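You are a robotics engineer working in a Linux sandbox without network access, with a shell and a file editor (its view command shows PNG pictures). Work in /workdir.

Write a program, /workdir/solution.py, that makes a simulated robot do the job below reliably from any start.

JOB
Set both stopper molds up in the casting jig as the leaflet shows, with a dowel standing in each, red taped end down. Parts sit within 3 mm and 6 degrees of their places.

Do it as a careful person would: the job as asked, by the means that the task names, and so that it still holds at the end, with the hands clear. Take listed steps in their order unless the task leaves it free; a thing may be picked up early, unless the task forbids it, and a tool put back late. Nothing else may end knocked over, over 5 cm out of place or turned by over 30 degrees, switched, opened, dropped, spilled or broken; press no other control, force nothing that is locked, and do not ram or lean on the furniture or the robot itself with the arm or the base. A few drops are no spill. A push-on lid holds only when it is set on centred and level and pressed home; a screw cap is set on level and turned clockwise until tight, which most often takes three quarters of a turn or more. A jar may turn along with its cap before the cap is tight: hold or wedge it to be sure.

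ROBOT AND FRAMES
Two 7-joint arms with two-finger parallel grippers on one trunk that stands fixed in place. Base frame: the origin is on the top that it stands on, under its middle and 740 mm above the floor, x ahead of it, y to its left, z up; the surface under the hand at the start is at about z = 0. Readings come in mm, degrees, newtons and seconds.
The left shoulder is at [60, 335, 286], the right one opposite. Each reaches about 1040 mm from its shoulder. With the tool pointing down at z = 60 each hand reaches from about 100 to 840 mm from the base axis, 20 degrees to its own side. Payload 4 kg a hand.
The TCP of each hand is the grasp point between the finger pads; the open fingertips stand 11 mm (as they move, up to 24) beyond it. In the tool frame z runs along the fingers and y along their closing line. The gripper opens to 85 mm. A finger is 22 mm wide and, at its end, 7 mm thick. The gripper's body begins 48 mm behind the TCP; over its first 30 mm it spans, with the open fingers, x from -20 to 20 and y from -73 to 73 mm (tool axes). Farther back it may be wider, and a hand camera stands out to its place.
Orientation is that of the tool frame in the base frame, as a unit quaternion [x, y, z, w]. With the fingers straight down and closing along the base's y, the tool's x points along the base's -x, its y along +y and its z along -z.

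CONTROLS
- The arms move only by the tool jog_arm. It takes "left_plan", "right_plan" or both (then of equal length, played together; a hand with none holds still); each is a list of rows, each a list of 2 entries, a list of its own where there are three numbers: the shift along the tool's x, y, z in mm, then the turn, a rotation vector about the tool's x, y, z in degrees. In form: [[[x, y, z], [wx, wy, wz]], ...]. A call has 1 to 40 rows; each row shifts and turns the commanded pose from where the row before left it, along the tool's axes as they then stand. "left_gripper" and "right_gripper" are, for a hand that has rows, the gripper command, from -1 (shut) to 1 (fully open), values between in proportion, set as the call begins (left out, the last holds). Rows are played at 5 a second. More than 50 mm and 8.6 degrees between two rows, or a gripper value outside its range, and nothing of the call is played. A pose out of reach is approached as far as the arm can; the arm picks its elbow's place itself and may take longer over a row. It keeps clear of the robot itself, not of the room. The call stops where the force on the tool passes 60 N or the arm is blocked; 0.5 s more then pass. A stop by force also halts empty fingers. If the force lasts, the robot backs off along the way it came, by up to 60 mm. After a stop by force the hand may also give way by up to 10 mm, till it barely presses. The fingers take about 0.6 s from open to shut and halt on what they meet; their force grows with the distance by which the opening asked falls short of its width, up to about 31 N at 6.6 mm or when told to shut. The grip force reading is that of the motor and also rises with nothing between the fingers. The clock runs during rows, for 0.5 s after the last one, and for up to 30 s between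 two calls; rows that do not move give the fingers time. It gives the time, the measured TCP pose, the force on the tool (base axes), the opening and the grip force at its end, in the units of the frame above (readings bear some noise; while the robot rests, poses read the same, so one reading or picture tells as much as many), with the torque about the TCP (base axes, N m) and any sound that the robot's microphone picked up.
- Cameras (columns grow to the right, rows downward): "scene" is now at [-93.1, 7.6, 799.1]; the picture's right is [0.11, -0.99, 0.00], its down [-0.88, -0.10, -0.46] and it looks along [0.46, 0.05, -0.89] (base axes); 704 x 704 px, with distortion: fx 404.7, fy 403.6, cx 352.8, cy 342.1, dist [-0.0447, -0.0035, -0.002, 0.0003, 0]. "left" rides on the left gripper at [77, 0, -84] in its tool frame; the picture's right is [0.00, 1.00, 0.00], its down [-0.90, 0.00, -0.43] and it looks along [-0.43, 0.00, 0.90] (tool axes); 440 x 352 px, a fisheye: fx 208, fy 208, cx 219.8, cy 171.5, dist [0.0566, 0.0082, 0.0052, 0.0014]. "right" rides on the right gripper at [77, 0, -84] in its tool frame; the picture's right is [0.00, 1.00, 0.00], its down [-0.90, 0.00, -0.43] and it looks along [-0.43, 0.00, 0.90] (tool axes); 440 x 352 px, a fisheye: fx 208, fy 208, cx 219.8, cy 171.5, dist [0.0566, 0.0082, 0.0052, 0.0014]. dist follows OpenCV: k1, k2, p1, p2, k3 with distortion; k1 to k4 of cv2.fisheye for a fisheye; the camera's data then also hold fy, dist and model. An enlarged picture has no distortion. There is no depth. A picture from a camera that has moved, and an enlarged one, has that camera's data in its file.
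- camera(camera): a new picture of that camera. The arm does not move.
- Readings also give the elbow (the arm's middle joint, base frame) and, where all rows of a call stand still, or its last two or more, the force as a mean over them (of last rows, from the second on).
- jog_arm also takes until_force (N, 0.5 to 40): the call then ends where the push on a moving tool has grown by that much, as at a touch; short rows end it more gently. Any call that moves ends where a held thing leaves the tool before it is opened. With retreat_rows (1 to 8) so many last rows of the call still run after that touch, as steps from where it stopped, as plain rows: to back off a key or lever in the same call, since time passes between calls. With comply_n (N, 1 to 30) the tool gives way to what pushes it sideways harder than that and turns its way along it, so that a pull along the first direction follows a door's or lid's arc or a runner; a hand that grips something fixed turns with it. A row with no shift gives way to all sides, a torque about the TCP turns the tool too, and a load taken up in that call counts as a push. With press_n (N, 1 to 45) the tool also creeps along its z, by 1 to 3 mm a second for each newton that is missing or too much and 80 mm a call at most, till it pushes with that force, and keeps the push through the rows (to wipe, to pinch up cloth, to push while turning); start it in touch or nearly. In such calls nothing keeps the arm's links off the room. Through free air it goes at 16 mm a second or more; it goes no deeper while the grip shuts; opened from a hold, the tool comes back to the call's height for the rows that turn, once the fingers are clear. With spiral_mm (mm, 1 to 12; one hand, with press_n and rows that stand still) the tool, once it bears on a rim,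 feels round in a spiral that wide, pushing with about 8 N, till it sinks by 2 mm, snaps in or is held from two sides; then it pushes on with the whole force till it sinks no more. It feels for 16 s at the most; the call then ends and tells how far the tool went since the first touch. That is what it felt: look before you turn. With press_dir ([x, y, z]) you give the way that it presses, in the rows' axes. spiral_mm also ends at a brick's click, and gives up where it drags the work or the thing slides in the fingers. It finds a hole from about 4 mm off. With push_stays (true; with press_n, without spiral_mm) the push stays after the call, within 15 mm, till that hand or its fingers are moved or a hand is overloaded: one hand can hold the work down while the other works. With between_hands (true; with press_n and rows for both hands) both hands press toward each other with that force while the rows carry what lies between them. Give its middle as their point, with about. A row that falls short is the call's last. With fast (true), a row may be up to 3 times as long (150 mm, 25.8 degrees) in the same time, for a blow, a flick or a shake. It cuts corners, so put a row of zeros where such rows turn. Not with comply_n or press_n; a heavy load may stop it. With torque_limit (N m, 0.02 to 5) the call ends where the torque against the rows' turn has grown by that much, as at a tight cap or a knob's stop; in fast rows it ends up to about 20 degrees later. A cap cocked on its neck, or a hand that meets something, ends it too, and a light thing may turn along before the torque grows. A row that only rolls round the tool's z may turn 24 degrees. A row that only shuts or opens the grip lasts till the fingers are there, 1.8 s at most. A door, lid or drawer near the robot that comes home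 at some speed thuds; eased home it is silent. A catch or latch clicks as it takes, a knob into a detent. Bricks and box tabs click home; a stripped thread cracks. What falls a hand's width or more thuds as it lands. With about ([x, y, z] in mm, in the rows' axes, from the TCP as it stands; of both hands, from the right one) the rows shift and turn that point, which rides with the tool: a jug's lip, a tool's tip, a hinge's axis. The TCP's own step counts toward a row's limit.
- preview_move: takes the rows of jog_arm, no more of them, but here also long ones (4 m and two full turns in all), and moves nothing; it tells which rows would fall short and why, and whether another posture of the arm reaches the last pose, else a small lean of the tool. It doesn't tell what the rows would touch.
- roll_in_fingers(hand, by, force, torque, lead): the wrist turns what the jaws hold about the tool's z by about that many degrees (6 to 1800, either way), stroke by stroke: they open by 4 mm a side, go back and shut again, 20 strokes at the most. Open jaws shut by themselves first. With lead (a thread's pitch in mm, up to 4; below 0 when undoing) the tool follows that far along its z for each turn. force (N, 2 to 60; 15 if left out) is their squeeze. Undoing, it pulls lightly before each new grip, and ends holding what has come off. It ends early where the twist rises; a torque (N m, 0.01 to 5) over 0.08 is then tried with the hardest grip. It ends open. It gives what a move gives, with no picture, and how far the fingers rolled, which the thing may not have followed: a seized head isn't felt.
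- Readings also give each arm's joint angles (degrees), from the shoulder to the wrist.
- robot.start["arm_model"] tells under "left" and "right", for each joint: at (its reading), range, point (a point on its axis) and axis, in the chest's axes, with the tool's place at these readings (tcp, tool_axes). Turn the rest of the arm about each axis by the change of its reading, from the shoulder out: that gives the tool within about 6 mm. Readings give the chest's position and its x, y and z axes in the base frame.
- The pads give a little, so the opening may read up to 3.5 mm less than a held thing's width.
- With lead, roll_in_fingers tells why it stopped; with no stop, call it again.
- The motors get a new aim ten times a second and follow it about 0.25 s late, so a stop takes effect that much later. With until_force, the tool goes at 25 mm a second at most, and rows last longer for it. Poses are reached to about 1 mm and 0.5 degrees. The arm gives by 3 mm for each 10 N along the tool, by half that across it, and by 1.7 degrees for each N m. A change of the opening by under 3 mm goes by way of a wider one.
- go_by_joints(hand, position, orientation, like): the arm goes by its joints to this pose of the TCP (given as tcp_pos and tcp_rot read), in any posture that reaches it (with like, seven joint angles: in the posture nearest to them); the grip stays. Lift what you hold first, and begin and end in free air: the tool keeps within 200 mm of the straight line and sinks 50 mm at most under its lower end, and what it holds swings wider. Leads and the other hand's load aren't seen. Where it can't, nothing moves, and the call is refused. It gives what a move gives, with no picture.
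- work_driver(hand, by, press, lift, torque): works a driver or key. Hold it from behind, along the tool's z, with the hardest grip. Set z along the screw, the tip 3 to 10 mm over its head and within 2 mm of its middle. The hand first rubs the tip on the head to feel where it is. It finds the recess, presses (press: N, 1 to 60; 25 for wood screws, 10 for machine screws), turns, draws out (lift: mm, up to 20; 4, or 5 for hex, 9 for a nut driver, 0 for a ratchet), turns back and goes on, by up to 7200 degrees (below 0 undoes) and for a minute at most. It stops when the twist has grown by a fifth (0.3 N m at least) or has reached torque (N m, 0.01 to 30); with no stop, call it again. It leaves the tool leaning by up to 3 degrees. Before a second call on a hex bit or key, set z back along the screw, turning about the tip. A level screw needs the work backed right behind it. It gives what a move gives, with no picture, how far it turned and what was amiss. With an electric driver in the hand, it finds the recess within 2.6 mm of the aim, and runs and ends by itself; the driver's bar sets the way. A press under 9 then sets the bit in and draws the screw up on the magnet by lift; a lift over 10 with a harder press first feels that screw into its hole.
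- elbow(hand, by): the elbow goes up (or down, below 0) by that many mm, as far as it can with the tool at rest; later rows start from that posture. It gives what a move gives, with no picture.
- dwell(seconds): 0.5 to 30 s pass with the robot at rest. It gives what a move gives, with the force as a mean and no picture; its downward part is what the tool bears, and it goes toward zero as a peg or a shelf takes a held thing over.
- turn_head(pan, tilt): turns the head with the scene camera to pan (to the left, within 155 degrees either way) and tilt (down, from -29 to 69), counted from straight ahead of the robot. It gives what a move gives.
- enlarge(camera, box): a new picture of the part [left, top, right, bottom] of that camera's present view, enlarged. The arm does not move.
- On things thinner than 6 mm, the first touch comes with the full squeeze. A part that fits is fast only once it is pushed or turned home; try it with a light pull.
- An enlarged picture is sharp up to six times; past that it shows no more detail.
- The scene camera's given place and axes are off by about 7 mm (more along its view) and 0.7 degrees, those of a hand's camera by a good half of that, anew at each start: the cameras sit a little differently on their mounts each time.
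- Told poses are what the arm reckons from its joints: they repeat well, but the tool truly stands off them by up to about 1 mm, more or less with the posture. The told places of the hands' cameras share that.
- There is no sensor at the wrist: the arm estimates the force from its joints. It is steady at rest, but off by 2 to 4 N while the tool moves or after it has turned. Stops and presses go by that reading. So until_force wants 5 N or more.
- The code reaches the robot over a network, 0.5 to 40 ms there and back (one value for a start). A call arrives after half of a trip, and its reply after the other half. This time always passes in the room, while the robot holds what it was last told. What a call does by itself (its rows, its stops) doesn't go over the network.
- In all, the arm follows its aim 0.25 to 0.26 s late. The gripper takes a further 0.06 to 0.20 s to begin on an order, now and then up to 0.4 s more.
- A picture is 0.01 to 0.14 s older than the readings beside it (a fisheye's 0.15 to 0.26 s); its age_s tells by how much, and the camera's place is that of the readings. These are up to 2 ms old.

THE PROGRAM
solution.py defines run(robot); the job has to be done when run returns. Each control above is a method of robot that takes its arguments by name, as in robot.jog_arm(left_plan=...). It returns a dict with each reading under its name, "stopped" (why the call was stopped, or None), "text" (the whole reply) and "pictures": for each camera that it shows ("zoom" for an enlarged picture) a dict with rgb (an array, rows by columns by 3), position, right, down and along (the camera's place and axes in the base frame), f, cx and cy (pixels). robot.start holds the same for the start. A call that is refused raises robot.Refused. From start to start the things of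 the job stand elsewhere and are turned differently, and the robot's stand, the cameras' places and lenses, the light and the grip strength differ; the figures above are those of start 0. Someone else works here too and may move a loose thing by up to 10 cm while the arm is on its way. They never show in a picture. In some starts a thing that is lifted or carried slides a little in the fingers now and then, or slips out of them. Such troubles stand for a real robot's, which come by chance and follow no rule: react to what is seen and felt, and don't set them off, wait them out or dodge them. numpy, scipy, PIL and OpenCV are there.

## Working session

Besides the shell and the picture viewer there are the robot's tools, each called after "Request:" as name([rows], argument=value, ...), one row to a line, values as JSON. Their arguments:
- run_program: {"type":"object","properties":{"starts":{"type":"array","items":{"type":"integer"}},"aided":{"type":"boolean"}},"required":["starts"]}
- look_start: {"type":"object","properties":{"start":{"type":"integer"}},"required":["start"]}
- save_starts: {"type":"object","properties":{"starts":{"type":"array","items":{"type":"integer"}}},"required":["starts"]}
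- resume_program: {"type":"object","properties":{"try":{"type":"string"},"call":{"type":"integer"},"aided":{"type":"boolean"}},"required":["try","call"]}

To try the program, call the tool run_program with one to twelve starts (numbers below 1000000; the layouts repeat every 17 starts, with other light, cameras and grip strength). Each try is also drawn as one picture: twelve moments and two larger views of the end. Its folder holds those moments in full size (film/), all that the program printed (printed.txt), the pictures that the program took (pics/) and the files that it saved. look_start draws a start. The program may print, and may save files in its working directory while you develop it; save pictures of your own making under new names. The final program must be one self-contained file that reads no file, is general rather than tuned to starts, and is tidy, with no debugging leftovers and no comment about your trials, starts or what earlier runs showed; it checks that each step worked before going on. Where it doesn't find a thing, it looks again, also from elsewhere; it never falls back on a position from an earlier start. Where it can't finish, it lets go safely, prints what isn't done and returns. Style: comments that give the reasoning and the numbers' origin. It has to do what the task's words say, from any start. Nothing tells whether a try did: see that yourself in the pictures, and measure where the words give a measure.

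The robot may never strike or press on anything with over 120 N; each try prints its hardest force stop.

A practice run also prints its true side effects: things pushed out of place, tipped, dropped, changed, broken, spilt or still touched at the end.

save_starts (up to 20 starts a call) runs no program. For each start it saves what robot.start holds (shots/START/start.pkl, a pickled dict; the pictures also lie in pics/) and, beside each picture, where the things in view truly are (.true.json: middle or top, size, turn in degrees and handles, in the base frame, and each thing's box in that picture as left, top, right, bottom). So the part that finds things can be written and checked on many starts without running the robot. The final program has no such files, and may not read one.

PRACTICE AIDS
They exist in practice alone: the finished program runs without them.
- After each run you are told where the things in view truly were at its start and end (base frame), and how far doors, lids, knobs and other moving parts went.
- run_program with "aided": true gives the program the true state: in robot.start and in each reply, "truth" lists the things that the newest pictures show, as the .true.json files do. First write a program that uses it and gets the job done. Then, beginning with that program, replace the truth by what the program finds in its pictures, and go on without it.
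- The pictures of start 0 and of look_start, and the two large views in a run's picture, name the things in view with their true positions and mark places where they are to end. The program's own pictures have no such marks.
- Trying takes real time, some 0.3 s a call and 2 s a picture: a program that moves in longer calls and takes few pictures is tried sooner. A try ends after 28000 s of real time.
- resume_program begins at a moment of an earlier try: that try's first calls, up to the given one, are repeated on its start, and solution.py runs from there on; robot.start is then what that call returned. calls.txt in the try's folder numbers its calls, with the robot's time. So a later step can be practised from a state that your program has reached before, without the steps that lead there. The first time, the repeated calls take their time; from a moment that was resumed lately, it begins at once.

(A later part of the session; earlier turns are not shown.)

```bash
cd /workdir; cat src/50_arm.py src/60_world.py
```

```text
# ---------------------------------------------------------------------------
# The robot: its cameras and arms.
# ---------------------------------------------------------------------------

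class Trouble(Exception):
    """A step did not work out; it may be tried again after a fresh look."""


class Impasse(Exception):
    """The job cannot go on."""


# The hand camera's place in the tool frame, from the robot's description.
HAND_CAMERA = pose((77, 0, -84), (turn(y=-25.5) @ turn(z=90))[:3, :3])
OPEN = 85.0
EASY_REACH = 400.0      # so far from its base an arm is neither stretched nor folded up, at any height
LINK_BALL = 56 * unit(corners(*[(-1, 0, 1)] * 3))      # swept from joint to joint, it holds an arm's link


def pointing_down(x, y, z, yaw):
    """The tool straight down; at yaw 0 it closes along y with its camera on the robot's side."""
    return shift(x, y, z) @ turn(z=yaw) @ turn(y=180)


class Camera:
    def __init__(self, robot, name, arms):
        self.robot, self.name, self.arms = robot, name, arms
        self.lens = robot.start["pictures"][name]
        self.size = np.array(self.lens["rgb"].shape[1::-1])
        self.told = np.eye(4)           # its pose as the robot tells it
        self.correction = np.eye(4)     # from there to its true pose
        self.grey = np.ones(3)          # the colour in which it shows the table
        self.balance(self.lens["rgb"].reshape(-1, 3).astype(float))

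    def balance(self, colours):
        pale = colours[np.ptp(colours, axis=1) < 0.25 * colours.max(1)]
        if len(pale) > 100:
            self.grey = np.median(pale / pale.mean(1, keepdims=True), axis=0) * np.median(pale)

    def enlarge(self, box):
        picture = self.robot.enlarge(camera=self.name, box=[int(b) for b in box])["pictures"]["zoom"]
        if self.name == "scene":
            axes = np.c_[picture["right"], picture["down"], picture["along"]]
            self.told = pose(picture["position"], Rotation.from_matrix(axes).as_matrix())
        return View(picture, self)

    def wide(self, points=None):
        """All that it sees, or all round the points.  The bare table in it sets the white balance."""
        view = self.enlarge([0, 0, *self.size]) if points is None else self.frame(points)
        table = carry(inverse(view.pose), corners(range(100, 500, 8), range(-450, 450, 8), [0]))
        table = table[view.shows(table)]
        if len(table):
            self.balance(sample(view.rgb, view.pixels(table)[None])[0])
        return view

    def frame(self, points, margin=8.0):
        return self.enlarge(self.box(points, margin))

    def box(self, points, margin):
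        """The part of its picture that holds these points (base frame) and `margin` mm round them."""
        lens = self.lens
        points = carry(inverse(self.told @ self.correction), points)
        points = (points[:, None] + corners(span(2 * margin), span(2 * margin), [0])).reshape(1, -1, 3)
        points[..., 2] = points[..., 2].clip(20)
        matrix = np.array([[lens["f"], 0, lens["cx"]], [0, lens["fy"], lens["cy"]], [0, 0, 1]])
        project = cv2.fisheye.projectPoints if lens["model"] == "fisheye" else cv2.projectPoints
        uv = project(points, np.zeros(3), np.zeros(3), matrix, np.array(lens["dist"], float))[0]
        low, high = (np.clip(end(uv.reshape(-1, 2), axis=0), 0, self.size) for end in (np.min, np.max))
        # More than six times enlarged, a picture only grows blurred.
        extent = np.maximum(high - low, self.size[0] / 6)
        low = np.clip((low + high - extent) / 2, 0, self.size - extent)
        return np.r_[low, low + extent]

    def calibrate(self, seen, jig, doubt):
        """Sets the correction for which the sightings of the jig agree.

        Each is the camera's told pose and the jig's corners in its frame.  Gives the jig's pose,
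        which may have been off by `doubt` mm, and the misfit left (mm).  The cameras' spreads
        are those of the robot's description.
        """
        spread = np.array([7, 7, 10, 0.7, 0.7, 0.7]) * (1 if self.name == "scene" else 0.6)

        def jig_at(u):
            return jig.moved(doubt * np.array([u[6], u[7], 0, 0, 0, u[8] / 15]))

        def misfit(u):
            # The points of one sighting share an error of about 0.3 mm: together they count as one.
            return np.concatenate([u] + [
                (carry(told @ nudge(u[:6] * spread), points) - jig_at(u).points).ravel() / 0.3 / len(points) ** 0.5
                for told, points in seen])

        best = least_squares(misfit, np.zeros(9))
        self.correction = nudge(best.x[:6] * spread)
        return jig_at(best.x).pose, 0.3 * norm(best.fun[9:]) / max(len(seen), 1) ** 0.5


class Linkage:
    """An arm with its third joint at 0: the elbow then stands straight above the line from
    shoulder to wrist, well clear of the table, and the joint angles have a closed form."""

    def __init__(self, model, chest):
        axes, points, T = [], [], chest
        for axis, point, angle in zip(model["axis"], model["point"], model["at"]):
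            axes.append(T[:3, :3] @ axis)
            points.append(carry(T, point))
            T = T @ shift(*point) @ turn(*-angle * unit(np.array(axis))) @ shift(*-np.array(point))
        # With all readings at 0 the arm points straight up, and each axis lies along y or z.
        self.signs = np.sign(np.sum(axes, axis=1))
        self.shoulder = np.r_[points[0][:2], points[1][2]]
        self.upper, self.fore = points[3][2] - points[1][2], points[5][2] - points[3][2]
        self.aside = points[5][1] - points[0][1]
        tool = T @ pose(model["tcp"], np.transpose(model["tool_axes"]))
        self.tool = shift(z=tool[2, 3] - points[5][2]) @ turn(z=heading(tool[:3, 0]))
        self.limits = np.array(model["range"], float)

    def frames(self, q):
        """The poses of elbow, wrist and tool."""
        a = q * self.signs
        elbow = shift(*self.shoulder) @ turn(z=a[0]) @ turn(y=a[1]) @ shift(0, self.aside, self.upper)
        wrist = elbow @ turn(y=a[3]) @ shift(z=self.fore)
        return elbow, wrist, wrist @ turn(z=a[4]) @ turn(y=a[5]) @ turn(z=a[6]) @ self.tool

    def postures(self, T):
        """The two sets of joint angles (wrist bent either way) that come nearest to the tool pose."""
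        goal = T @ inverse(self.tool)
        v = goal[:3, 3] - self.shoulder
        out = np.sqrt(max(v[0] ** 2 + v[1] ** 2 - self.aside ** 2, 1))
        cosine = (out ** 2 + v[2] ** 2 - self.upper ** 2 - self.fore ** 2) / (2 * self.upper * self.fore)
        bend = np.arccos(np.clip(cosine, -1, 1))
        lean = heading([v[2], out]) - heading([self.upper + self.fore * np.cos(bend), self.fore * np.sin(bend)])
        a = np.array([heading(v) - heading([out, self.aside]), lean, 0, np.degrees(bend), 0, 0, 0])
        rest = inverse(self.frames(a * self.signs)[1]) @ goal
        found = []
        for way in (1, -1):
            a[4] = heading(way * rest[:2, 2])
            a[5] = way * heading([rest[2, 2], norm(rest[:2, 2])])
            a[6] = heading((turn(y=-a[5]) @ turn(z=-a[4]) @ rest)[:3, 0])
            found.append(a * self.signs)
        return found

    def allows(self, q):
        """Whether the joints keep some room; the elbow needs little, as the pose alone sets it."""
        room = np.array([40, 5, 0, 1, 10, 4, 10])
        return bool(np.all((q > self.limits[:, 0] + room) & (q < self.limits[:, 1] - room)) and q[3] > 20)

    def cloud(self, q):
        """Points all round the upper arm and the forearm."""
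        elbow, wrist, _ = self.frames(q)
        axis = np.r_[np.linspace(self.shoulder, elbow[:3, 3], 9), np.linspace(elbow[:3, 3], wrist[:3, 3], 9)]
        return (axis[:, None] + LINK_BALL).reshape(-1, 3)


class Arm:
    # A row may shift by 50 mm and turn by 8.6 degrees, or roll by 24 if it does nothing else.
    ROW_MM, ROW_DEGREES, ROWS = 48.0, 8.3, 40

    def __init__(self, robot, side, arms):
        self.robot, self.side = robot, side
        start = robot.start
        chest = pose(start["chest position"], np.transpose(start["chest axes"]))
        self.linkage = Linkage(start["arm_model"][side], chest)
        self.camera = Camera(robot, side, arms)
        self.note(start)
        self.aim = self.tcp             # the commanded pose, as far as it is known
        self.opening = OPEN
        # Out to its own side and above all that stands about, the arm hides the least from the head.
        self.outward = np.sign(self.linkage.shoulder[1])
        self.rest = pointing_down(150, 790 * self.outward, 380, 150 * self.outward)

    def note(self, reply):
        self.reply = reply
        self.tcp = pose(self.read("tcp_pos"), Rotation.from_quat(self.read("tcp_rot")).as_matrix())
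        self.gap = float(self.read("finger_gap"))
        self.camera.told = self.tcp @ HAND_CAMERA

    def read(self, name):
        return np.array(self.reply[f"{self.side}_{name}"], float)

    def body(self):
        """The hand and the links as they stand now."""
        joints = [self.linkage.shoulder * [1, 1, 0], self.linkage.shoulder, self.read("elbow"),
                  (self.tcp @ inverse(self.linkage.tool))[:3, 3]]
        links = Shape("arm", None, [Solid(np.r_[a + LINK_BALL, b + LINK_BALL]) for a, b in chain(joints)], [])
        return [Thing(hand(round(self.gap)), self.tcp), Thing(links, np.eye(4))]

    def rows(self, poses, mm, degrees):
        """Rows of at most that size which lead from the present aim through the poses."""
        steps = [inverse(a) @ b for a, b in chain([self.aim] + between([self.aim] + poses, mm, degrees))]
        return [[step[:3, 3].tolist(), rotvec(step).tolist()] for step in steps]

    def jog(self, poses, speed=240.0, **options):
        """Goes through the poses at up to `speed` mm/s.  Gives why it was stopped, or None."""
        rows = self.rows(poses, min(speed / 5, self.ROW_MM), self.ROW_DEGREES)
        for first in range(0, len(rows), self.ROWS):
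            self.note(self.robot.jog_arm(**{f"{self.side}_plan": rows[first:first + self.ROWS],
                                            f"{self.side}_gripper": 2 * self.opening / OPEN - 1}, **options))
            if self.reply["stopped"]:
                # After a stop the robot takes the place where it stands as its aim.
                self.aim = self.tcp
                return self.reply["stopped"]
        mm, degrees = apart(poses[-1], self.tcp)
        # Rows count from the aim, so the least error in its turn grows to millimetres on a long way.
        # Beyond the arm's own scatter, the reading tells the aim better than the reckoning does.
        self.aim = self.tcp if mm > 1.8 or degrees > 0.8 else poses[-1]
        return "it fell short" if mm > 20 or degrees > 8 else None

    def can_follow(self, poses):
        rows = self.rows(poses, 1000, 120)
        try:
            return "fall short" not in self.robot.preview_move(**{f"{self.side}_plan": rows})["text"]
        except self.robot.Refused:
            return False

    def swing(self, begin, goal):
        """Poses along an even turn of all joints, which keeps each of them within its range.

        The arc is cut off where it would lead farther ahead than needed, toward the room's wall.
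        """
        q0, q1 = self.linkage.postures(begin)[0], self.linkage.postures(goal)[0]
        # With its elbow elsewhere, the real arm may stand where the last joint here has wrapped.
        actual = self.read("joint angles")
        q0[6] = actual[6] + wrap(q0[6] - actual[6])
        count = int(np.abs(q1 - q0).max() / 20) + 1
        poses = [self.linkage.frames(q)[2] for q in np.linspace(q0, q1, count + 1)[1:-1]]
        farthest = max(begin[0, 3], goal[0, 3], self.linkage.shoulder[0] + EASY_REACH)
        return [shift(x=min(farthest - T[0, 3], 0)) @ T for T in poses] + [goal]

    def grip(self, opening):
        """Sets the fingers; a single row that stands still lasts until they are there."""
        self.opening = min(opening, OPEN)
        self.jog([self.aim])

    def by_joints(self, goal):
        """Goes to the goal in the posture that the plans reckon with.  Gives whether it could."""
        try:
            self.note(self.robot.go_by_joints(
                hand=self.side, position=goal[:3, 3].tolist(), like=self.linkage.postures(goal)[0].tolist(),
                orientation=Rotation.from_matrix(goal[:3, :3]).as_quat().tolist()))
        except self.robot.Refused:
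            return False
        self.aim = self.tcp if self.reply["stopped"] else goal
        return not self.reply["stopped"]

    def raise_elbow(self):
        """The elbow drifts aside as the arm moves; the plans reckon with it at its highest."""
        highest = self.linkage.frames(self.linkage.postures(self.tcp)[0])[0][2, 3]
        for _ in range(3):
            if self.read("elbow")[2] < highest - 15:
                self.note(self.robot.elbow(hand=self.side, by=200))

    def settle(self):
        """A picture is up to 0.26 s older than its readings, so the arm has to stand that long."""
        self.note(self.robot.dwell(seconds=0.5))


# ---------------------------------------------------------------------------
# What is known of the table.
# ---------------------------------------------------------------------------

FAR = 25.0                  # clearances beyond this are all alike
AT_ITS_PLACE = (2.4, 5.0)   # mm and degrees: the 3 and 6 that the job allows, less what a measurement errs


def clearance(points, things):
    """How near the points come to the things; below 0, how deep they reach into them."""
    nearest = FAR
    low, high = points.min(0) - FAR, points.max(0) + FAR
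    for thing in things:
        shape, extent = thing.shape, np.abs(thing.pose[:3, :3]) @ thing.shape.size / 2
        if np.any(thing.middle - extent > high) or np.any(thing.middle + extent < low):
            continue
        local = carry(inverse(thing.pose), points)
        local = local[(np.abs(local - shape.middle) < shape.size / 2 + max(nearest, 0)).all(1)]
        if len(local):
            nearest = min(nearest, *[solid.distance(local).min() for solid in shape.solids])
    return nearest


class Clutter:
    """Whatever else stands about: each coloured patch in the head's view that nothing known explains,
    taken for the tallest thing that it may show."""

    def __init__(self, view, known):
        self.view = view
        self.coloured = grown(view.likeness("not green") > 0.6, 1)
        self.strange = self.coloured.copy()
        self.explain(known + view.robot)

    def explain(self, things):
        view = self.view
        self.strange = ndimage.binary_opening(self.strange & ~grown(view.mask(things), 4), np.ones((4, 4)))
        # A column counts from the table up for as long as it appears within colour.
        columns = corners(range(0, 720, 5), range(-650, 650, 5), [0])[:, None] + corners([0], [0], range(0, 210, 7))
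        uv = view.pixels(carry(inverse(view.pose), columns)).round().clip(0, view.size - 1)
        u, v = np.moveaxis(uv.astype(int), 2, 0)
        self.tree = cKDTree(columns[np.logical_and.accumulate(self.coloured[v, u], 1) & self.strange[v, u][:, :1]])

    def clearance(self, points):
        # The columns' points lie 5 to 7 mm apart, so the thing itself may be 4 mm nearer.
        return self.tree.query(points, distance_upper_bound=FAR)[0].min() - 4


class Table:
    def __init__(self, arms):
        self.arms = arms
        self.fixed = [Thing(TRUNK, np.eye(4))]
        self.bases = {arm: Thing(ARM_BASE, shift(*arm.linkage.shoulder[:2])) for arm in arms}
        self.jig = self.rack = self.clutter = None
        self.loose = []
        self.placed = {}        # for each step that is done, its part
        self.lost = []          # parts that have to be looked for, where they were last

    def things(self, *without):
        return [t for t in self.fixed + self.loose + list(self.placed.values()) if t not in without]

    def missing(self, shape):
        return sum(step.shape is shape for step in STEPS) - sum(t.shape is shape for t in self.things())

    def to_do(self):
        return [step for step in STEPS if step not in self.placed]

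    def add(self, part):
        """Takes note of a part that was seen.  If it sits at a place, that step is done."""
        alike = [t for t in self.lost if t.shape is part.shape]
        if alike:
            old = min(alike, key=lambda t: norm(t.middle - part.middle))
            self.lost.remove(old)
            if near(part, old, 8, 8):
                # It has not moved after all, and a plan made for it still holds.
                old.pose, part = aligned(part, old), old
        step = next((s for s in STEPS if near(part, self.place(s), *AT_ITS_PLACE)), None)
        if step:
            self.placed[step] = part
        else:
            self.loose.append(part)
        if self.clutter:
            self.clutter.explain([part])

    def lose(self, part):
        self.loose = [t for t in self.loose if t is not part]
        self.placed = {step: t for step, t in self.placed.items() if t is not part}
        self.lost.append(part)

    def has_room_for(self, part):
        """Whether it reaches into nothing, give or take the 4 mm by which places may be off."""
        # The solids leave out the bores for the dowels.
        others = [t for t in self.things(part) if not (part.shape is DOWEL and t.shape in (BAR, RACK))]
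        return (clearance(carry(part.pose, part.shape.cloud), others) > -4
                and not any(near(part, other, 8, 181) for other in others))

    def room(self, cloud, poses, *without):
        """How near the cloud comes, in these poses, to anything but the table's top."""
        things = self.things(*without) + list(self.bases.values())
        clouds = [carry(T, cloud) for T in poses]
        return min([clearance(c, things) for c in clouds] + [self.clutter.clearance(c) for c in clouds if self.clutter])

    def reaches(self, arm, *poses):
        """Whether the arm's joints allow the poses, with its links clear of all that is known."""
        things = self.things() + [base for other, base in self.bases.items() if other is not arm]
        postures = (arm.linkage.postures(T)[0] for T in poses)
        return all(arm.linkage.allows(q) and clearance(arm.linkage.cloud(q), things) > 15 for q in postures)

    def place(self, step):
        """The part of that step as it is to end.  A dowel follows the bar, which has some play."""
        T = self.jig.pose @ step.place
        for bar in [t for t in self.placed.values() if t.shape is BAR and step.shape is DOWEL]:
            bores = carry(bar.pose, corners(span(2 * MOLD_X), [0], [BAR_HEIGHT / 2]))
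            T[:2, 3] = min(bores[:, :2], key=lambda bore: norm(bore - T[:2, 3]))
        return Thing(step.shape, T)
```

```bash
cd /workdir; cat src/65_plan.py src/70_eyes.py
```

```text
# ---------------------------------------------------------------------------
# The leaflet's steps, and how to take hold of a part for one of them.
# ---------------------------------------------------------------------------

@dataclass(eq=False)
class Step:
    name: str
    shape: Shape
    place: np.ndarray   # the part's pose in the jig's frame, whose y points away from the robot
    entry: float        # how far above its place it meets what it has to fit into
    clear: float        # and how far above it is clear of all its neighbours
    snug: float = 0.0   # how far it is then pushed back, to leave the next part all the play


def leaflet_steps():
    depth, mold_top = JIG_TOP - JIG_FLOOR, JIG_FLOOR + HALF_TOP
    bar, floor = JIG_FLOOR + SHOULDER, JIG_FLOOR + HALF_FLOOR

    def both(name, shape, x, place, entry, clear=0, snug=0):
        return [Step(f"{side} {name}", shape, shift(s * x) @ place, entry, max(entry, clear), snug)
                for s, side in zip(SIDES, ("left", "right"))]

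    return [*both("rear mold half", HALF, MOLD_X, shift(0, 10.7, JIG_FLOOR) @ turn(z=180), depth, snug=1.8),
            *both("front mold half", HALF, MOLD_X, shift(0, -10.6, JIG_FLOOR), depth, HALF_TOP),
            Step("collar", COLLAR, shift(z=JIG_TOP), mold_top - JIG_TOP, mold_top - JIG_TOP),
            *both("upright", UPRIGHT, UPRIGHT_X, shift(z=JIG_FLOOR), depth),
            Step("bridge bar", BAR, shift(z=bar), TENON_TOP - SHOULDER, TENON_TOP - SHOULDER),
            *both("dowel", DOWEL, MOLD_X, shift(z=floor), bar + BAR_HEIGHT - floor)]


STEPS = leaflet_steps()

# Where the pads may bear on each part: a point between them, the axis along which they close,
# and a cost.  The first is the natural one; the others serve for a part that has fallen over.
GRIPS = {
    COLLAR: [((x, 0, 10), 1, abs(x) / 10) for x in (0, -25, 25)] + [((0, y, 10), 2, 4) for y in (-15, 15)],
    HALF: [((0, -3, 34), 0, 0), ((0, 2, 30), 0, 2)] + [((s * 19, 0, 34), 1, 4) for s in SIDES],
    BAR: [((x, 0, 10), axis, abs(x) / 10) for axis in (1, 2) for x in (0, -25, 25, -70, 70)],
    UPRIGHT: [((0, 0, z), axis, (78 - z) / 12 + (axis == 0) / 2) for axis in (1, 0) for z in (78, 50)],
    DOWEL: [((0, 0, 140), 1, 0), ((0, 0, 162), 1, 2)],
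}
RELEASE = 10.0      # by how much the fingers open to let a part go


@dataclass(eq=False)
class Grasp:
    tool: np.ndarray    # the tool's pose in the part's frame
    width: float
    cost: float


@functools.lru_cache(maxsize=None)
def grasps(shape):
    """All ways to hold the shape: round each grip in steps of 15 degrees, deeper or less, or aside."""
    found = []
    for point, axis, cost in GRIPS[shape]:
        width = shape.size[axis]
        closing = (turn(z=90), np.eye(4), turn(x=90))[axis]
        # On a plate 20 mm thick the fingertips stay 3 mm short of its underside.
        deepest = 7 if shape in (COLLAR, BAR) else 13
        for angle, less, aside, flip in itertools.product(range(0, 360, 15), (0, 4, 9.8), (0, -4, 4), (0, 180)):
            tool = (shift(*point) @ closing @ turn(y=angle)
                    @ shift(aside, 0, deepest - less - fingertip(width)) @ turn(z=flip))
            found += [Grasp(roll @ tool, width, cost + less / 4 + abs(aside) / 6)
                      for roll in (shape.symmetries[:6] if shape is DOWEL else [np.eye(4)])]
    return found


@dataclass
class Plan:
    arm: Arm
    part: Thing
    grasp: Grasp
    opening: float
    lift: np.ndarray    # the shift that takes the part up
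    goal: np.ndarray    # the part's pose in the end
    cost: float

    @property
    def ends(self):
        return self.part.pose @ self.grasp.tool, self.goal @ self.grasp.tool


def lean(T):
    """The tool's angle from straight down."""
    return np.degrees(np.arccos(np.clip(-T[2, 2], -1, 1)))


def stretch(arm, point):
    """How far the point is from the arm's most comfortable reach."""
    return abs(norm((point - arm.linkage.shoulder)[:2]) - EASY_REACH)


def raised(arm, T, rise):
    """The pose so much higher: straight up if the arm reaches there, else at a slant toward its base."""
    inward = unit((arm.linkage.shoulder - T[:3, 3])[:2])
    poses = [shift(*slant * rise * inward, rise) @ T for slant in (0, 0.4, 0.8)]
    return next((P for P in poses if arm.linkage.allows(arm.linkage.postures(P)[0])), poses[0])


def ways_to_right(part):
    """Lists of attitudes in which to set a part down so that it is handier than now, the best list first."""
    shape = part.shape
    yield shape.rests[:1]
    if shape in (COLLAR, BAR):
        # Held by its faces, a plate cannot be laid flat; let go at 40 degrees, it settles flat.
        tipped = [turn(x=s * 40) @ shape.rests[0] for s in SIDES]
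        yield [shift(z=-carry(T, shape.points)[:, 2].min()) @ T for T in tipped]
    # What stands on its head has to be laid on its side first.
    uprightness = max((part.pose @ s)[2, 2] for s in shape.symmetries)
    yield [rest for rest in shape.rests if rest[2, 2] > max(uprightness - 0.5, -0.5)]


def above_table(T, grasp):
    """Whether the fingertips stay 2 mm above the table; to get round a dowel they have to go lower."""
    return carry(T, hand(round(grasp.width)).points)[:, 2].min() > (0.5 if grasp.width < 10 else 2)


class Planner:
    """Chooses part, arm and grasp: as upright as can be, and with room round the hand at both ends."""

    LOOK, HIGH = 70.0, 140.0    # how far back from the grasp the hand takes its close and its wide look

    def __init__(self, table):
        self.table = table
        self.failures = []      # (arm, tool pose) at either end of each plan that went wrong

    def pick_up(self, arm, part, grasp):
        """(cost, opening, lift) of taking the part so, or None."""
        table, T, shut = self.table, part.pose @ grasp.tool, hand(round(grasp.width))
        way_in = [T @ shift(z=-back) for back in (0, 25, self.LOOK)]
        if not (above_table(T, grasp) and table.reaches(arm, *way_in)):
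            return None
        choices = []
        for slack in (10, 5):
            opening = round(grasp.width + 2 * slack)
            cloud = hand(opening).cloud
            room = table.room(cloud, way_in, part)
            if room > 2.5 and min(clearance(carry(W, cloud), [part]) for W in way_in[:2]) > 3:
                choices.append((0.4 * max(0, 14 - room) + 0.2 * (10 - slack), opening))
            if room > 14:
                break
        if choices:
            held = np.r_[shut.cloud, carry(inverse(grasp.tool), part.shape.cloud)]
            # It may touch a neighbour where it stands, but has to come no nearer on the way up.
            least = min(3, table.room(held, [T], part)) - 1.5
            for way in (np.array([0, 0, 1.0]), -T[:3, 2]):
                way_up = [shift(*way * far) @ T for far in (12, 25, 40, 55)]
                if way[2] > 0.3 and table.reaches(arm, way_up[-1]) and table.room(held, way_up, part) > least:
                    return (*min(choices), 40 * way)
        return None

    def put_down(self, arm, part, grasp, goal, clear):
        """The cost of bringing the part to its goal in that grasp, or None."""
        T, shut = goal @ grasp.tool, hand(round(grasp.width))
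        way_in, way_out = [shift(z=clear + 25) @ T, shift(z=clear / 2) @ T, T], [T, T @ shift(z=-self.LOOK)]
        if not (above_table(T, grasp) and self.table.reaches(arm, *way_in, *way_out)):
            return None
        room = self.table.room(shut.cloud, way_in, part)
        if room > 1.5:
            room = min(room, self.table.room(hand(round(grasp.width + RELEASE)).cloud, way_out, part))
        return 0.2 * max(0, 8 - room) if room > 1.5 else None

    def free_places(self, part, rests):
        """Poses on bare table near the part, away from the arms' bases, from which it is easy to take."""
        table, found = self.table, []
        handroom = np.vstack([arc(r, z) for r in (15, 35, 55) for z in (10, 40, 80, 130)] + [arc(90, 160)])
        for spot in sorted(corners(range(170, 540, 40), range(-380, 430, 40), [0]), key=lambda s: norm(s - part.middle)):
            if (min(norm((spot - base.middle)[:2]) for base in table.bases.values()) > 220
                    and all(norm(spot - other) > 90 for other, _ in found) and table.room(handroom, [shift(*spot)], part) > 10):
                poses = [shift(*spot) @ turn(z=yaw) @ rest for rest in rests for yaw in range(0, 360, 45)]
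                found += [(spot, T) for T in poses if table.room(part.shape.cloud, [T], part) > 15]
                if len(found) >= 20 * len(rests):
                    break
        return [T for _, T in found]

    def plan(self, part, goals, clear, favourite):
        """The cheapest plan that brings the part to one of the goals, or None."""
        options = []
        for grasp in grasps(part.shape):
            there = part.pose @ grasp.tool
            for goal in goals if lean(there) < 92 and above_table(there, grasp) else ():
                ends = there, goal @ grasp.tool
                # The square shares a quarter turn evenly between both ends.
                awkward = grasp.cost + sum(lean(T) / 20 + (lean(T) / 30) ** 2 for T in ends)
                for arm in self.table.arms if lean(ends[1]) < 92 else ():
                    far = sum((stretch(arm, T[:3, 3]) / 200) ** 2 for T in ends)
                    options.append((awkward + far + 0.5 * (arm is not favourite), arm, grasp, goal))
        best, pick_ups = None, {}
        for cost, arm, grasp, goal in sorted(options, key=lambda option: option[0]):
            # The slow checks only add to a cost; a little more is not worth going through all options.
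            if best and best.cost <= cost + 1.5:
                break
            if (arm, grasp) not in pick_ups:
                pick_ups[arm, grasp] = self.pick_up(arm, part, grasp)
            last = pick_ups[arm, grasp] and self.put_down(arm, part, grasp, goal, clear)
            if last is not None:
                first, opening, lift = pick_ups[arm, grasp]
                plan = Plan(arm, part, grasp, opening, lift, goal, cost + first + last)
                plan.cost += sum(a is arm and np.less(apart(T, end), (30, 40)).all()
                                 for a, T in self.failures for end in plan.ends)
                if not best or plan.cost < best.cost:
                    best = plan
        return best

    def routes(self, arm, goal, load):
        """Ways up, across and down to the goal that keep clear of all things, the best first.

        load is what the hand holds, in the tool frame.
        """
        cloud = hand(round(arm.gap if load else max(arm.gap, arm.opening))).cloud
        if load:
            cloud = np.r_[cloud, carry(load.pose, load.shape.cloud)]
        ends = arm.aim, goal

        def clear(poses, room, margin):
            # Where the way begins or ends in a narrow place, the margin builds up from there.
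            limits = [(end[:3, 3], room(end) - 1.5) for end in ends]
            return all(room(T) >= min(margin, *[r + 0.1 * norm((T[:3, 3] - p)[:2]) for p, r in limits])
                       for T in between([arm.aim] + poses))

        def from_things(T):
            return min(self.table.room(cloud, [T]), carry(T, cloud)[:, 2].min())

        def from_strays(T):
            return clearance(carry(T, cloud), strays)

        # Someone may have moved a loose part by 10 cm since it was seen.
        strays = [Thing(Shape("", None, [post(100 + norm(t.shape.size[:2]) / 2, (0, t.points[:, 2].max()))], []),
                        shift(*t.middle[:2])) for t in self.table.loose + self.table.lost if t.shape is not DOWEL]
        # A level way is preferred to a slanting one, which passes lower over what may have gone unseen.
        rises = sorted(itertools.product((0, 20, 45, 75, 110, 150, 200, 260), repeat=2),
                       key=lambda rise: sum(rise) + 2 * abs(arm.aim[2, 3] + rise[0] - goal[2, 3] - rise[1]))
        for margin, wary in ((22, True), (22, False), (8, False)):
            for first, last in rises:
                begin, end = raised(arm, arm.aim, first), raised(arm, goal, last)
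                route = [begin] * (first > 0) + arm.swing(begin, end) + [goal]
                if (self.table.reaches(arm, *route[:-1])
                        and (not wary or clear(route, from_strays, 8)) and clear(route, from_things, margin)):
                    yield route


# ---------------------------------------------------------------------------
# Looking: what the cameras add to what is known.
# ---------------------------------------------------------------------------

def laid_flat(thing):
    """The thing exactly as it would rest on the table, or None if it is over 3 mm or degrees off that."""
    shape, T = thing.shape, thing.pose
    if shape is DOWEL:
        T = T @ turn(z=heading(T[2, :2]))
    for rest in (rest @ s for rest in shape.rests for s in shape.symmetries):
        level = shift(*thing.middle[:2]) @ turn(z=heading((T @ inverse(rest))[:3, 0])) @ rest
        if abs((carry(level, shape.middle) - thing.middle)[2]) < 3 and apart(level, T)[1] < 3:
            return Thing(shape, level)
    return None


def check(views, thing, others, reach=10):
    """Fits a loose thing anew.  The table, if it lies on it, tells more of its height than a picture."""
    flat = laid_flat(thing)
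    seen = refine(views, flat or thing, others, LYING_FLAT if flat else ANYHOW, reach)
    if thing.shape is DOWEL and abs(thing.pose[2, 2]) < 0.95:
        # The fingers have half a millimetre to spare over the table, and have to close level.
        seen.thing.pose = seen.thing.pose @ turn(z=heading(seen.thing.pose[2, :2]))
        seen.thing = laid_flat(seen.thing) or seen.thing
    return seen


def right_way_round(views, sighting, others):
    """Tries the turns of a part that are easily mistaken for each other."""
    rival = best_of([sighting] + [check(views, t, others, 6) for t in look_alikes(sighting.thing)])
    return rival if rival.merit > 1.1 * sighting.merit and rival.thing.points[:, 2].min() > -3 else sighting


class Eyes:
    def __init__(self, robot, table):
        self.table = table
        self.head = Camera(robot, "scene", table.arms)

    def kit_box(self):
        """Where in the head's picture the kit is laid out.  It is kept, so that pictures can be compared."""
        return self.head.box(corners((50, 620), span(1080), [0]), 8)

    # ----- Things that rest on the table -----

    def find(self, view, shape, wanted):
        """Up to so many things of that shape that are not yet known, each borne out by a closer picture."""
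        found = []
        rests = shape.rests if shape in GRIPS else shape.rests[:1]
        spread, reach = ((20, 20, 0.1, 0.1, 0.1, 10), 40) if shape is LEAFLET else (LYING_FLAT, 10)
        for poses in guess(view, shape, rests, self.table.things())[:wanted + 2] if wanted > 0 else ():
            if norm(poses[0].middle[:2]) > 1050:
                continue
            others = self.table.things() + found
            close = [view.camera.frame(poses[0].points, margin=20)]
            best = best_of(refine(close, t, others, spread, reach) for t in poses)
            if best.likely and best.evidence > 30:
                if shape in GRIPS:
                    best = right_way_round(close, check(close, best.thing, others, 4), others)
                # Parts that are not yet known may hide some of a fixture's outline.
                if (best.sure if shape in GRIPS else best.good) and self.table.has_room_for(best.thing):
                    found.append(best.thing)
            log('  candidate', best)
            if len(found) == wanted:
                break
        return found

    def see_jig(self, camera):
        """A sighting of the jig by which to calibrate the camera, or None."""
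        jig = self.table.jig
        view, others = camera.frame(jig.points, margin=45), [t for t in self.table.fixed if t.shape is TRUNK]
        for poses in guess(view, JIG, JIG.rests[:1], others)[:1]:
            seen = refine([view], poses[0], others, (5, 5, 6, 0.4, 0.4, 3), 14)
            seen = refine([view], seen.thing, others, (2, 2, 4, 0.3, 0.3, 1), 5)
            log('jig', seen)
            if seen.likely and seen.evidence > 100:
                return view.told, carry(inverse(view.pose) @ aligned(seen.thing, jig), JIG.points)
        return None

    def find_parts(self, view):
        """Looks on the table for all the parts that are missing."""
        for shape in GRIPS:
            for part in self.find(view, shape, self.table.missing(shape)):
                self.table.add(part)

    def confirm(self, view, part):
        """A sighting of the part about where it is thought to be, or None."""
        # Shifted along its length, a long part keeps most of its outline: it must not fit better so.
        along = np.r_[20 * part.pose[:2, np.argmax(part.shape.size)], np.zeros(4)]
        seen = best_of(check([view], part.moved(k * along), self.table.things(part)) for k in (0, -1, 1))
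        log('  confirm', part, seen)
        return seen if seen.likely and near(seen.thing, part, 8, 8) else None

    def review(self, view, parts):
        """Checks on those of the loose parts that the picture should show; in doubt, in a closer one."""
        gone = [part for part in parts if shows_most(view, part, self.table.things(part))
                and not (self.confirm(view, part) or self.confirm(view.camera.frame(part.points, 30), part))]
        for part in gone:
            log('  doubtful', part)
            self.table.lose(part)

    def review_placed(self, view):
        """A part in the jig is much hidden by its neighbours: it counts as gone only if its colour
        is, or if no more of its edges show than chance would give."""
        for part in list(self.table.placed.values()):
            others = self.table.things(part)
            if shows_most(view, part, others, 0.3):
                seen = refine([view.camera.frame(part.points, 15)], part, others, (1, 1, 1, 1.5, 1.5, 1), 5)
                if seen.filled < 0.5 or seen.evidence < 10:
                    log('  placed', seen, mismatch(seen.thing, part))
                    self.table.lose(part)

    def recover(self, view):
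        """Looks for missing parts where they were last, and for dowels in their rack."""
        table = self.table
        racked = [Thing(DOWEL, table.rack.pose @ hole) for hole in RACK_HOLES if table.rack]
        for part in table.lost + racked:
            others = table.things()
            if table.missing(part.shape) > 0 and table.has_room_for(part) and shows_most(view, part, others, 0.3):
                close = view.camera.frame(part.points, 25)
                seen = self.confirm(close, part)
                seen = seen and right_way_round([close], seen, others)
                if seen and seen.good:
                    table.add(seen.thing)

    def look_at(self, arm, part):
        """A close look from the hand at a part that lies about."""
        views, others = [arm.camera.frame(part.points, margin=12)], self.table.things(part)
        return right_way_round(views, check(views, part, others), others)

    def traces(self, view, shape, earlier=None):
        """The spots where a shape's colour shows unexplained; with an earlier view, those that changed since."""
        evidence = colour_evidence(view, shape.colour, self.table.things())
        mask = evidence > 0.5
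        if earlier:
            # Grain, once blurred, stays below a third of this.
            changed = norm(cv2.GaussianBlur(view.rgb - earlier.rgb, (0, 0), 1), axis=2) > 15
            mask = (evidence > 0.6 * DOUBTFUL) & changed
        mask = ndimage.binary_opening(mask, np.ones((2, 2)))
        return [view.at_height(uv, 20) for _, uv, _ in patches(view, shape, mask)]

    def find_anyhow(self, views, shape, spot):
        """Looks near the spot for a part that may lie or lean any way, in views from several sides."""
        table, others = self.table, self.table.things()
        guesses = [t for t in table.lost + [table.place(step) for step in STEPS] if t.shape is shape]
        for view in views[1:]:
            guesses += [t for poses in guess(view, shape, shape.rests, others)[:2] for t in poses]
        sightings = [check(views, t, others) for t in guesses if norm(t.middle - spot) < 200 and table.has_room_for(t)]
        for thing in guess_anyhow(views, shape, spot, others):
            thing = refine(views, thing, others, (3, 3, 3, 9, 9, 9), 8).thing
            sightings.append(check(views, thing, others, 5))
        if sightings:
            best = best_of(right_way_round(views, seen, others) for seen in best_three(sightings))
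            best = check(views, best.thing, others, 4)
            log('  anyhow', best)
            if best.good and table.has_room_for(best.thing):
                table.add(best.thing)

    # ----- Parts at the jig -----

    def jig_views(self, arm, part, place):
        """The hand's and the head's pictures of a part and its place, their anchors and all else."""
        table = self.table
        anchors = [table.jig] + [t for t in table.placed.values() if t.shape is BAR and part.shape is DOWEL]
        views = [camera.frame(np.r_[part.points, place.points], margin=16) for camera in (arm.camera, self.head)]
        return views, anchors, table.things(part, *anchors)

    def in_hand(self, arm, part, place):
        """Where a held part is.  It may have slid or tipped between the pads, so the fit sets out
        from poses all over that range, which lie closer together than it reaches."""
        views, anchors, others = self.jig_views(arm, part, place)
        pads = arm.tcp @ shift(z=10)

        def best_from(tips, downs):
            slides = [shift(z=-down) @ pads @ shift(x) @ turn(y=tip) @ inverse(pads)
                      for down in downs for x in (0, -8, 8) for tip in tips]
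            rough = [refine(views[:1], Thing(part.shape, S @ part.pose), others + anchors, (3, 3, 3, 2, 2, 2), 7)
                     for S in slides]
            return best_of(refine(views, s.thing, others, (2, 2, 2, 1.5, 1.5, 1.5), 4, anchors)
                           for s in best_three(rough))

        seen = best_from((0, -7, 7), (0, -8, 8, 16))
        if not (seen.sure and near(seen.thing, part, 4, 4)):
            seen = best_of([seen, best_from(range(-63, 64, 9), (0, 11, 22, 33, 44))])
        return seen

    def in_place(self, arm, place):
        """Looks whether a part sits at that place, and takes note of it if so."""
        views, anchors, others = self.jig_views(arm, place, place)
        # Standing on the rim instead, it would show many of the same edges.
        seen = best_of(refine(views, place.moved([0, 0, z, 0, 0, 0]), others, (2, 2, 2, 2, 2, 2), 5, anchors)
                       for z in (0, 7, 14))
        log('in place?', seen, mismatch(seen.thing, place))
        if seen.likely and near(seen.thing, place, *AT_ITS_PLACE):
            self.table.add(seen.thing)
```

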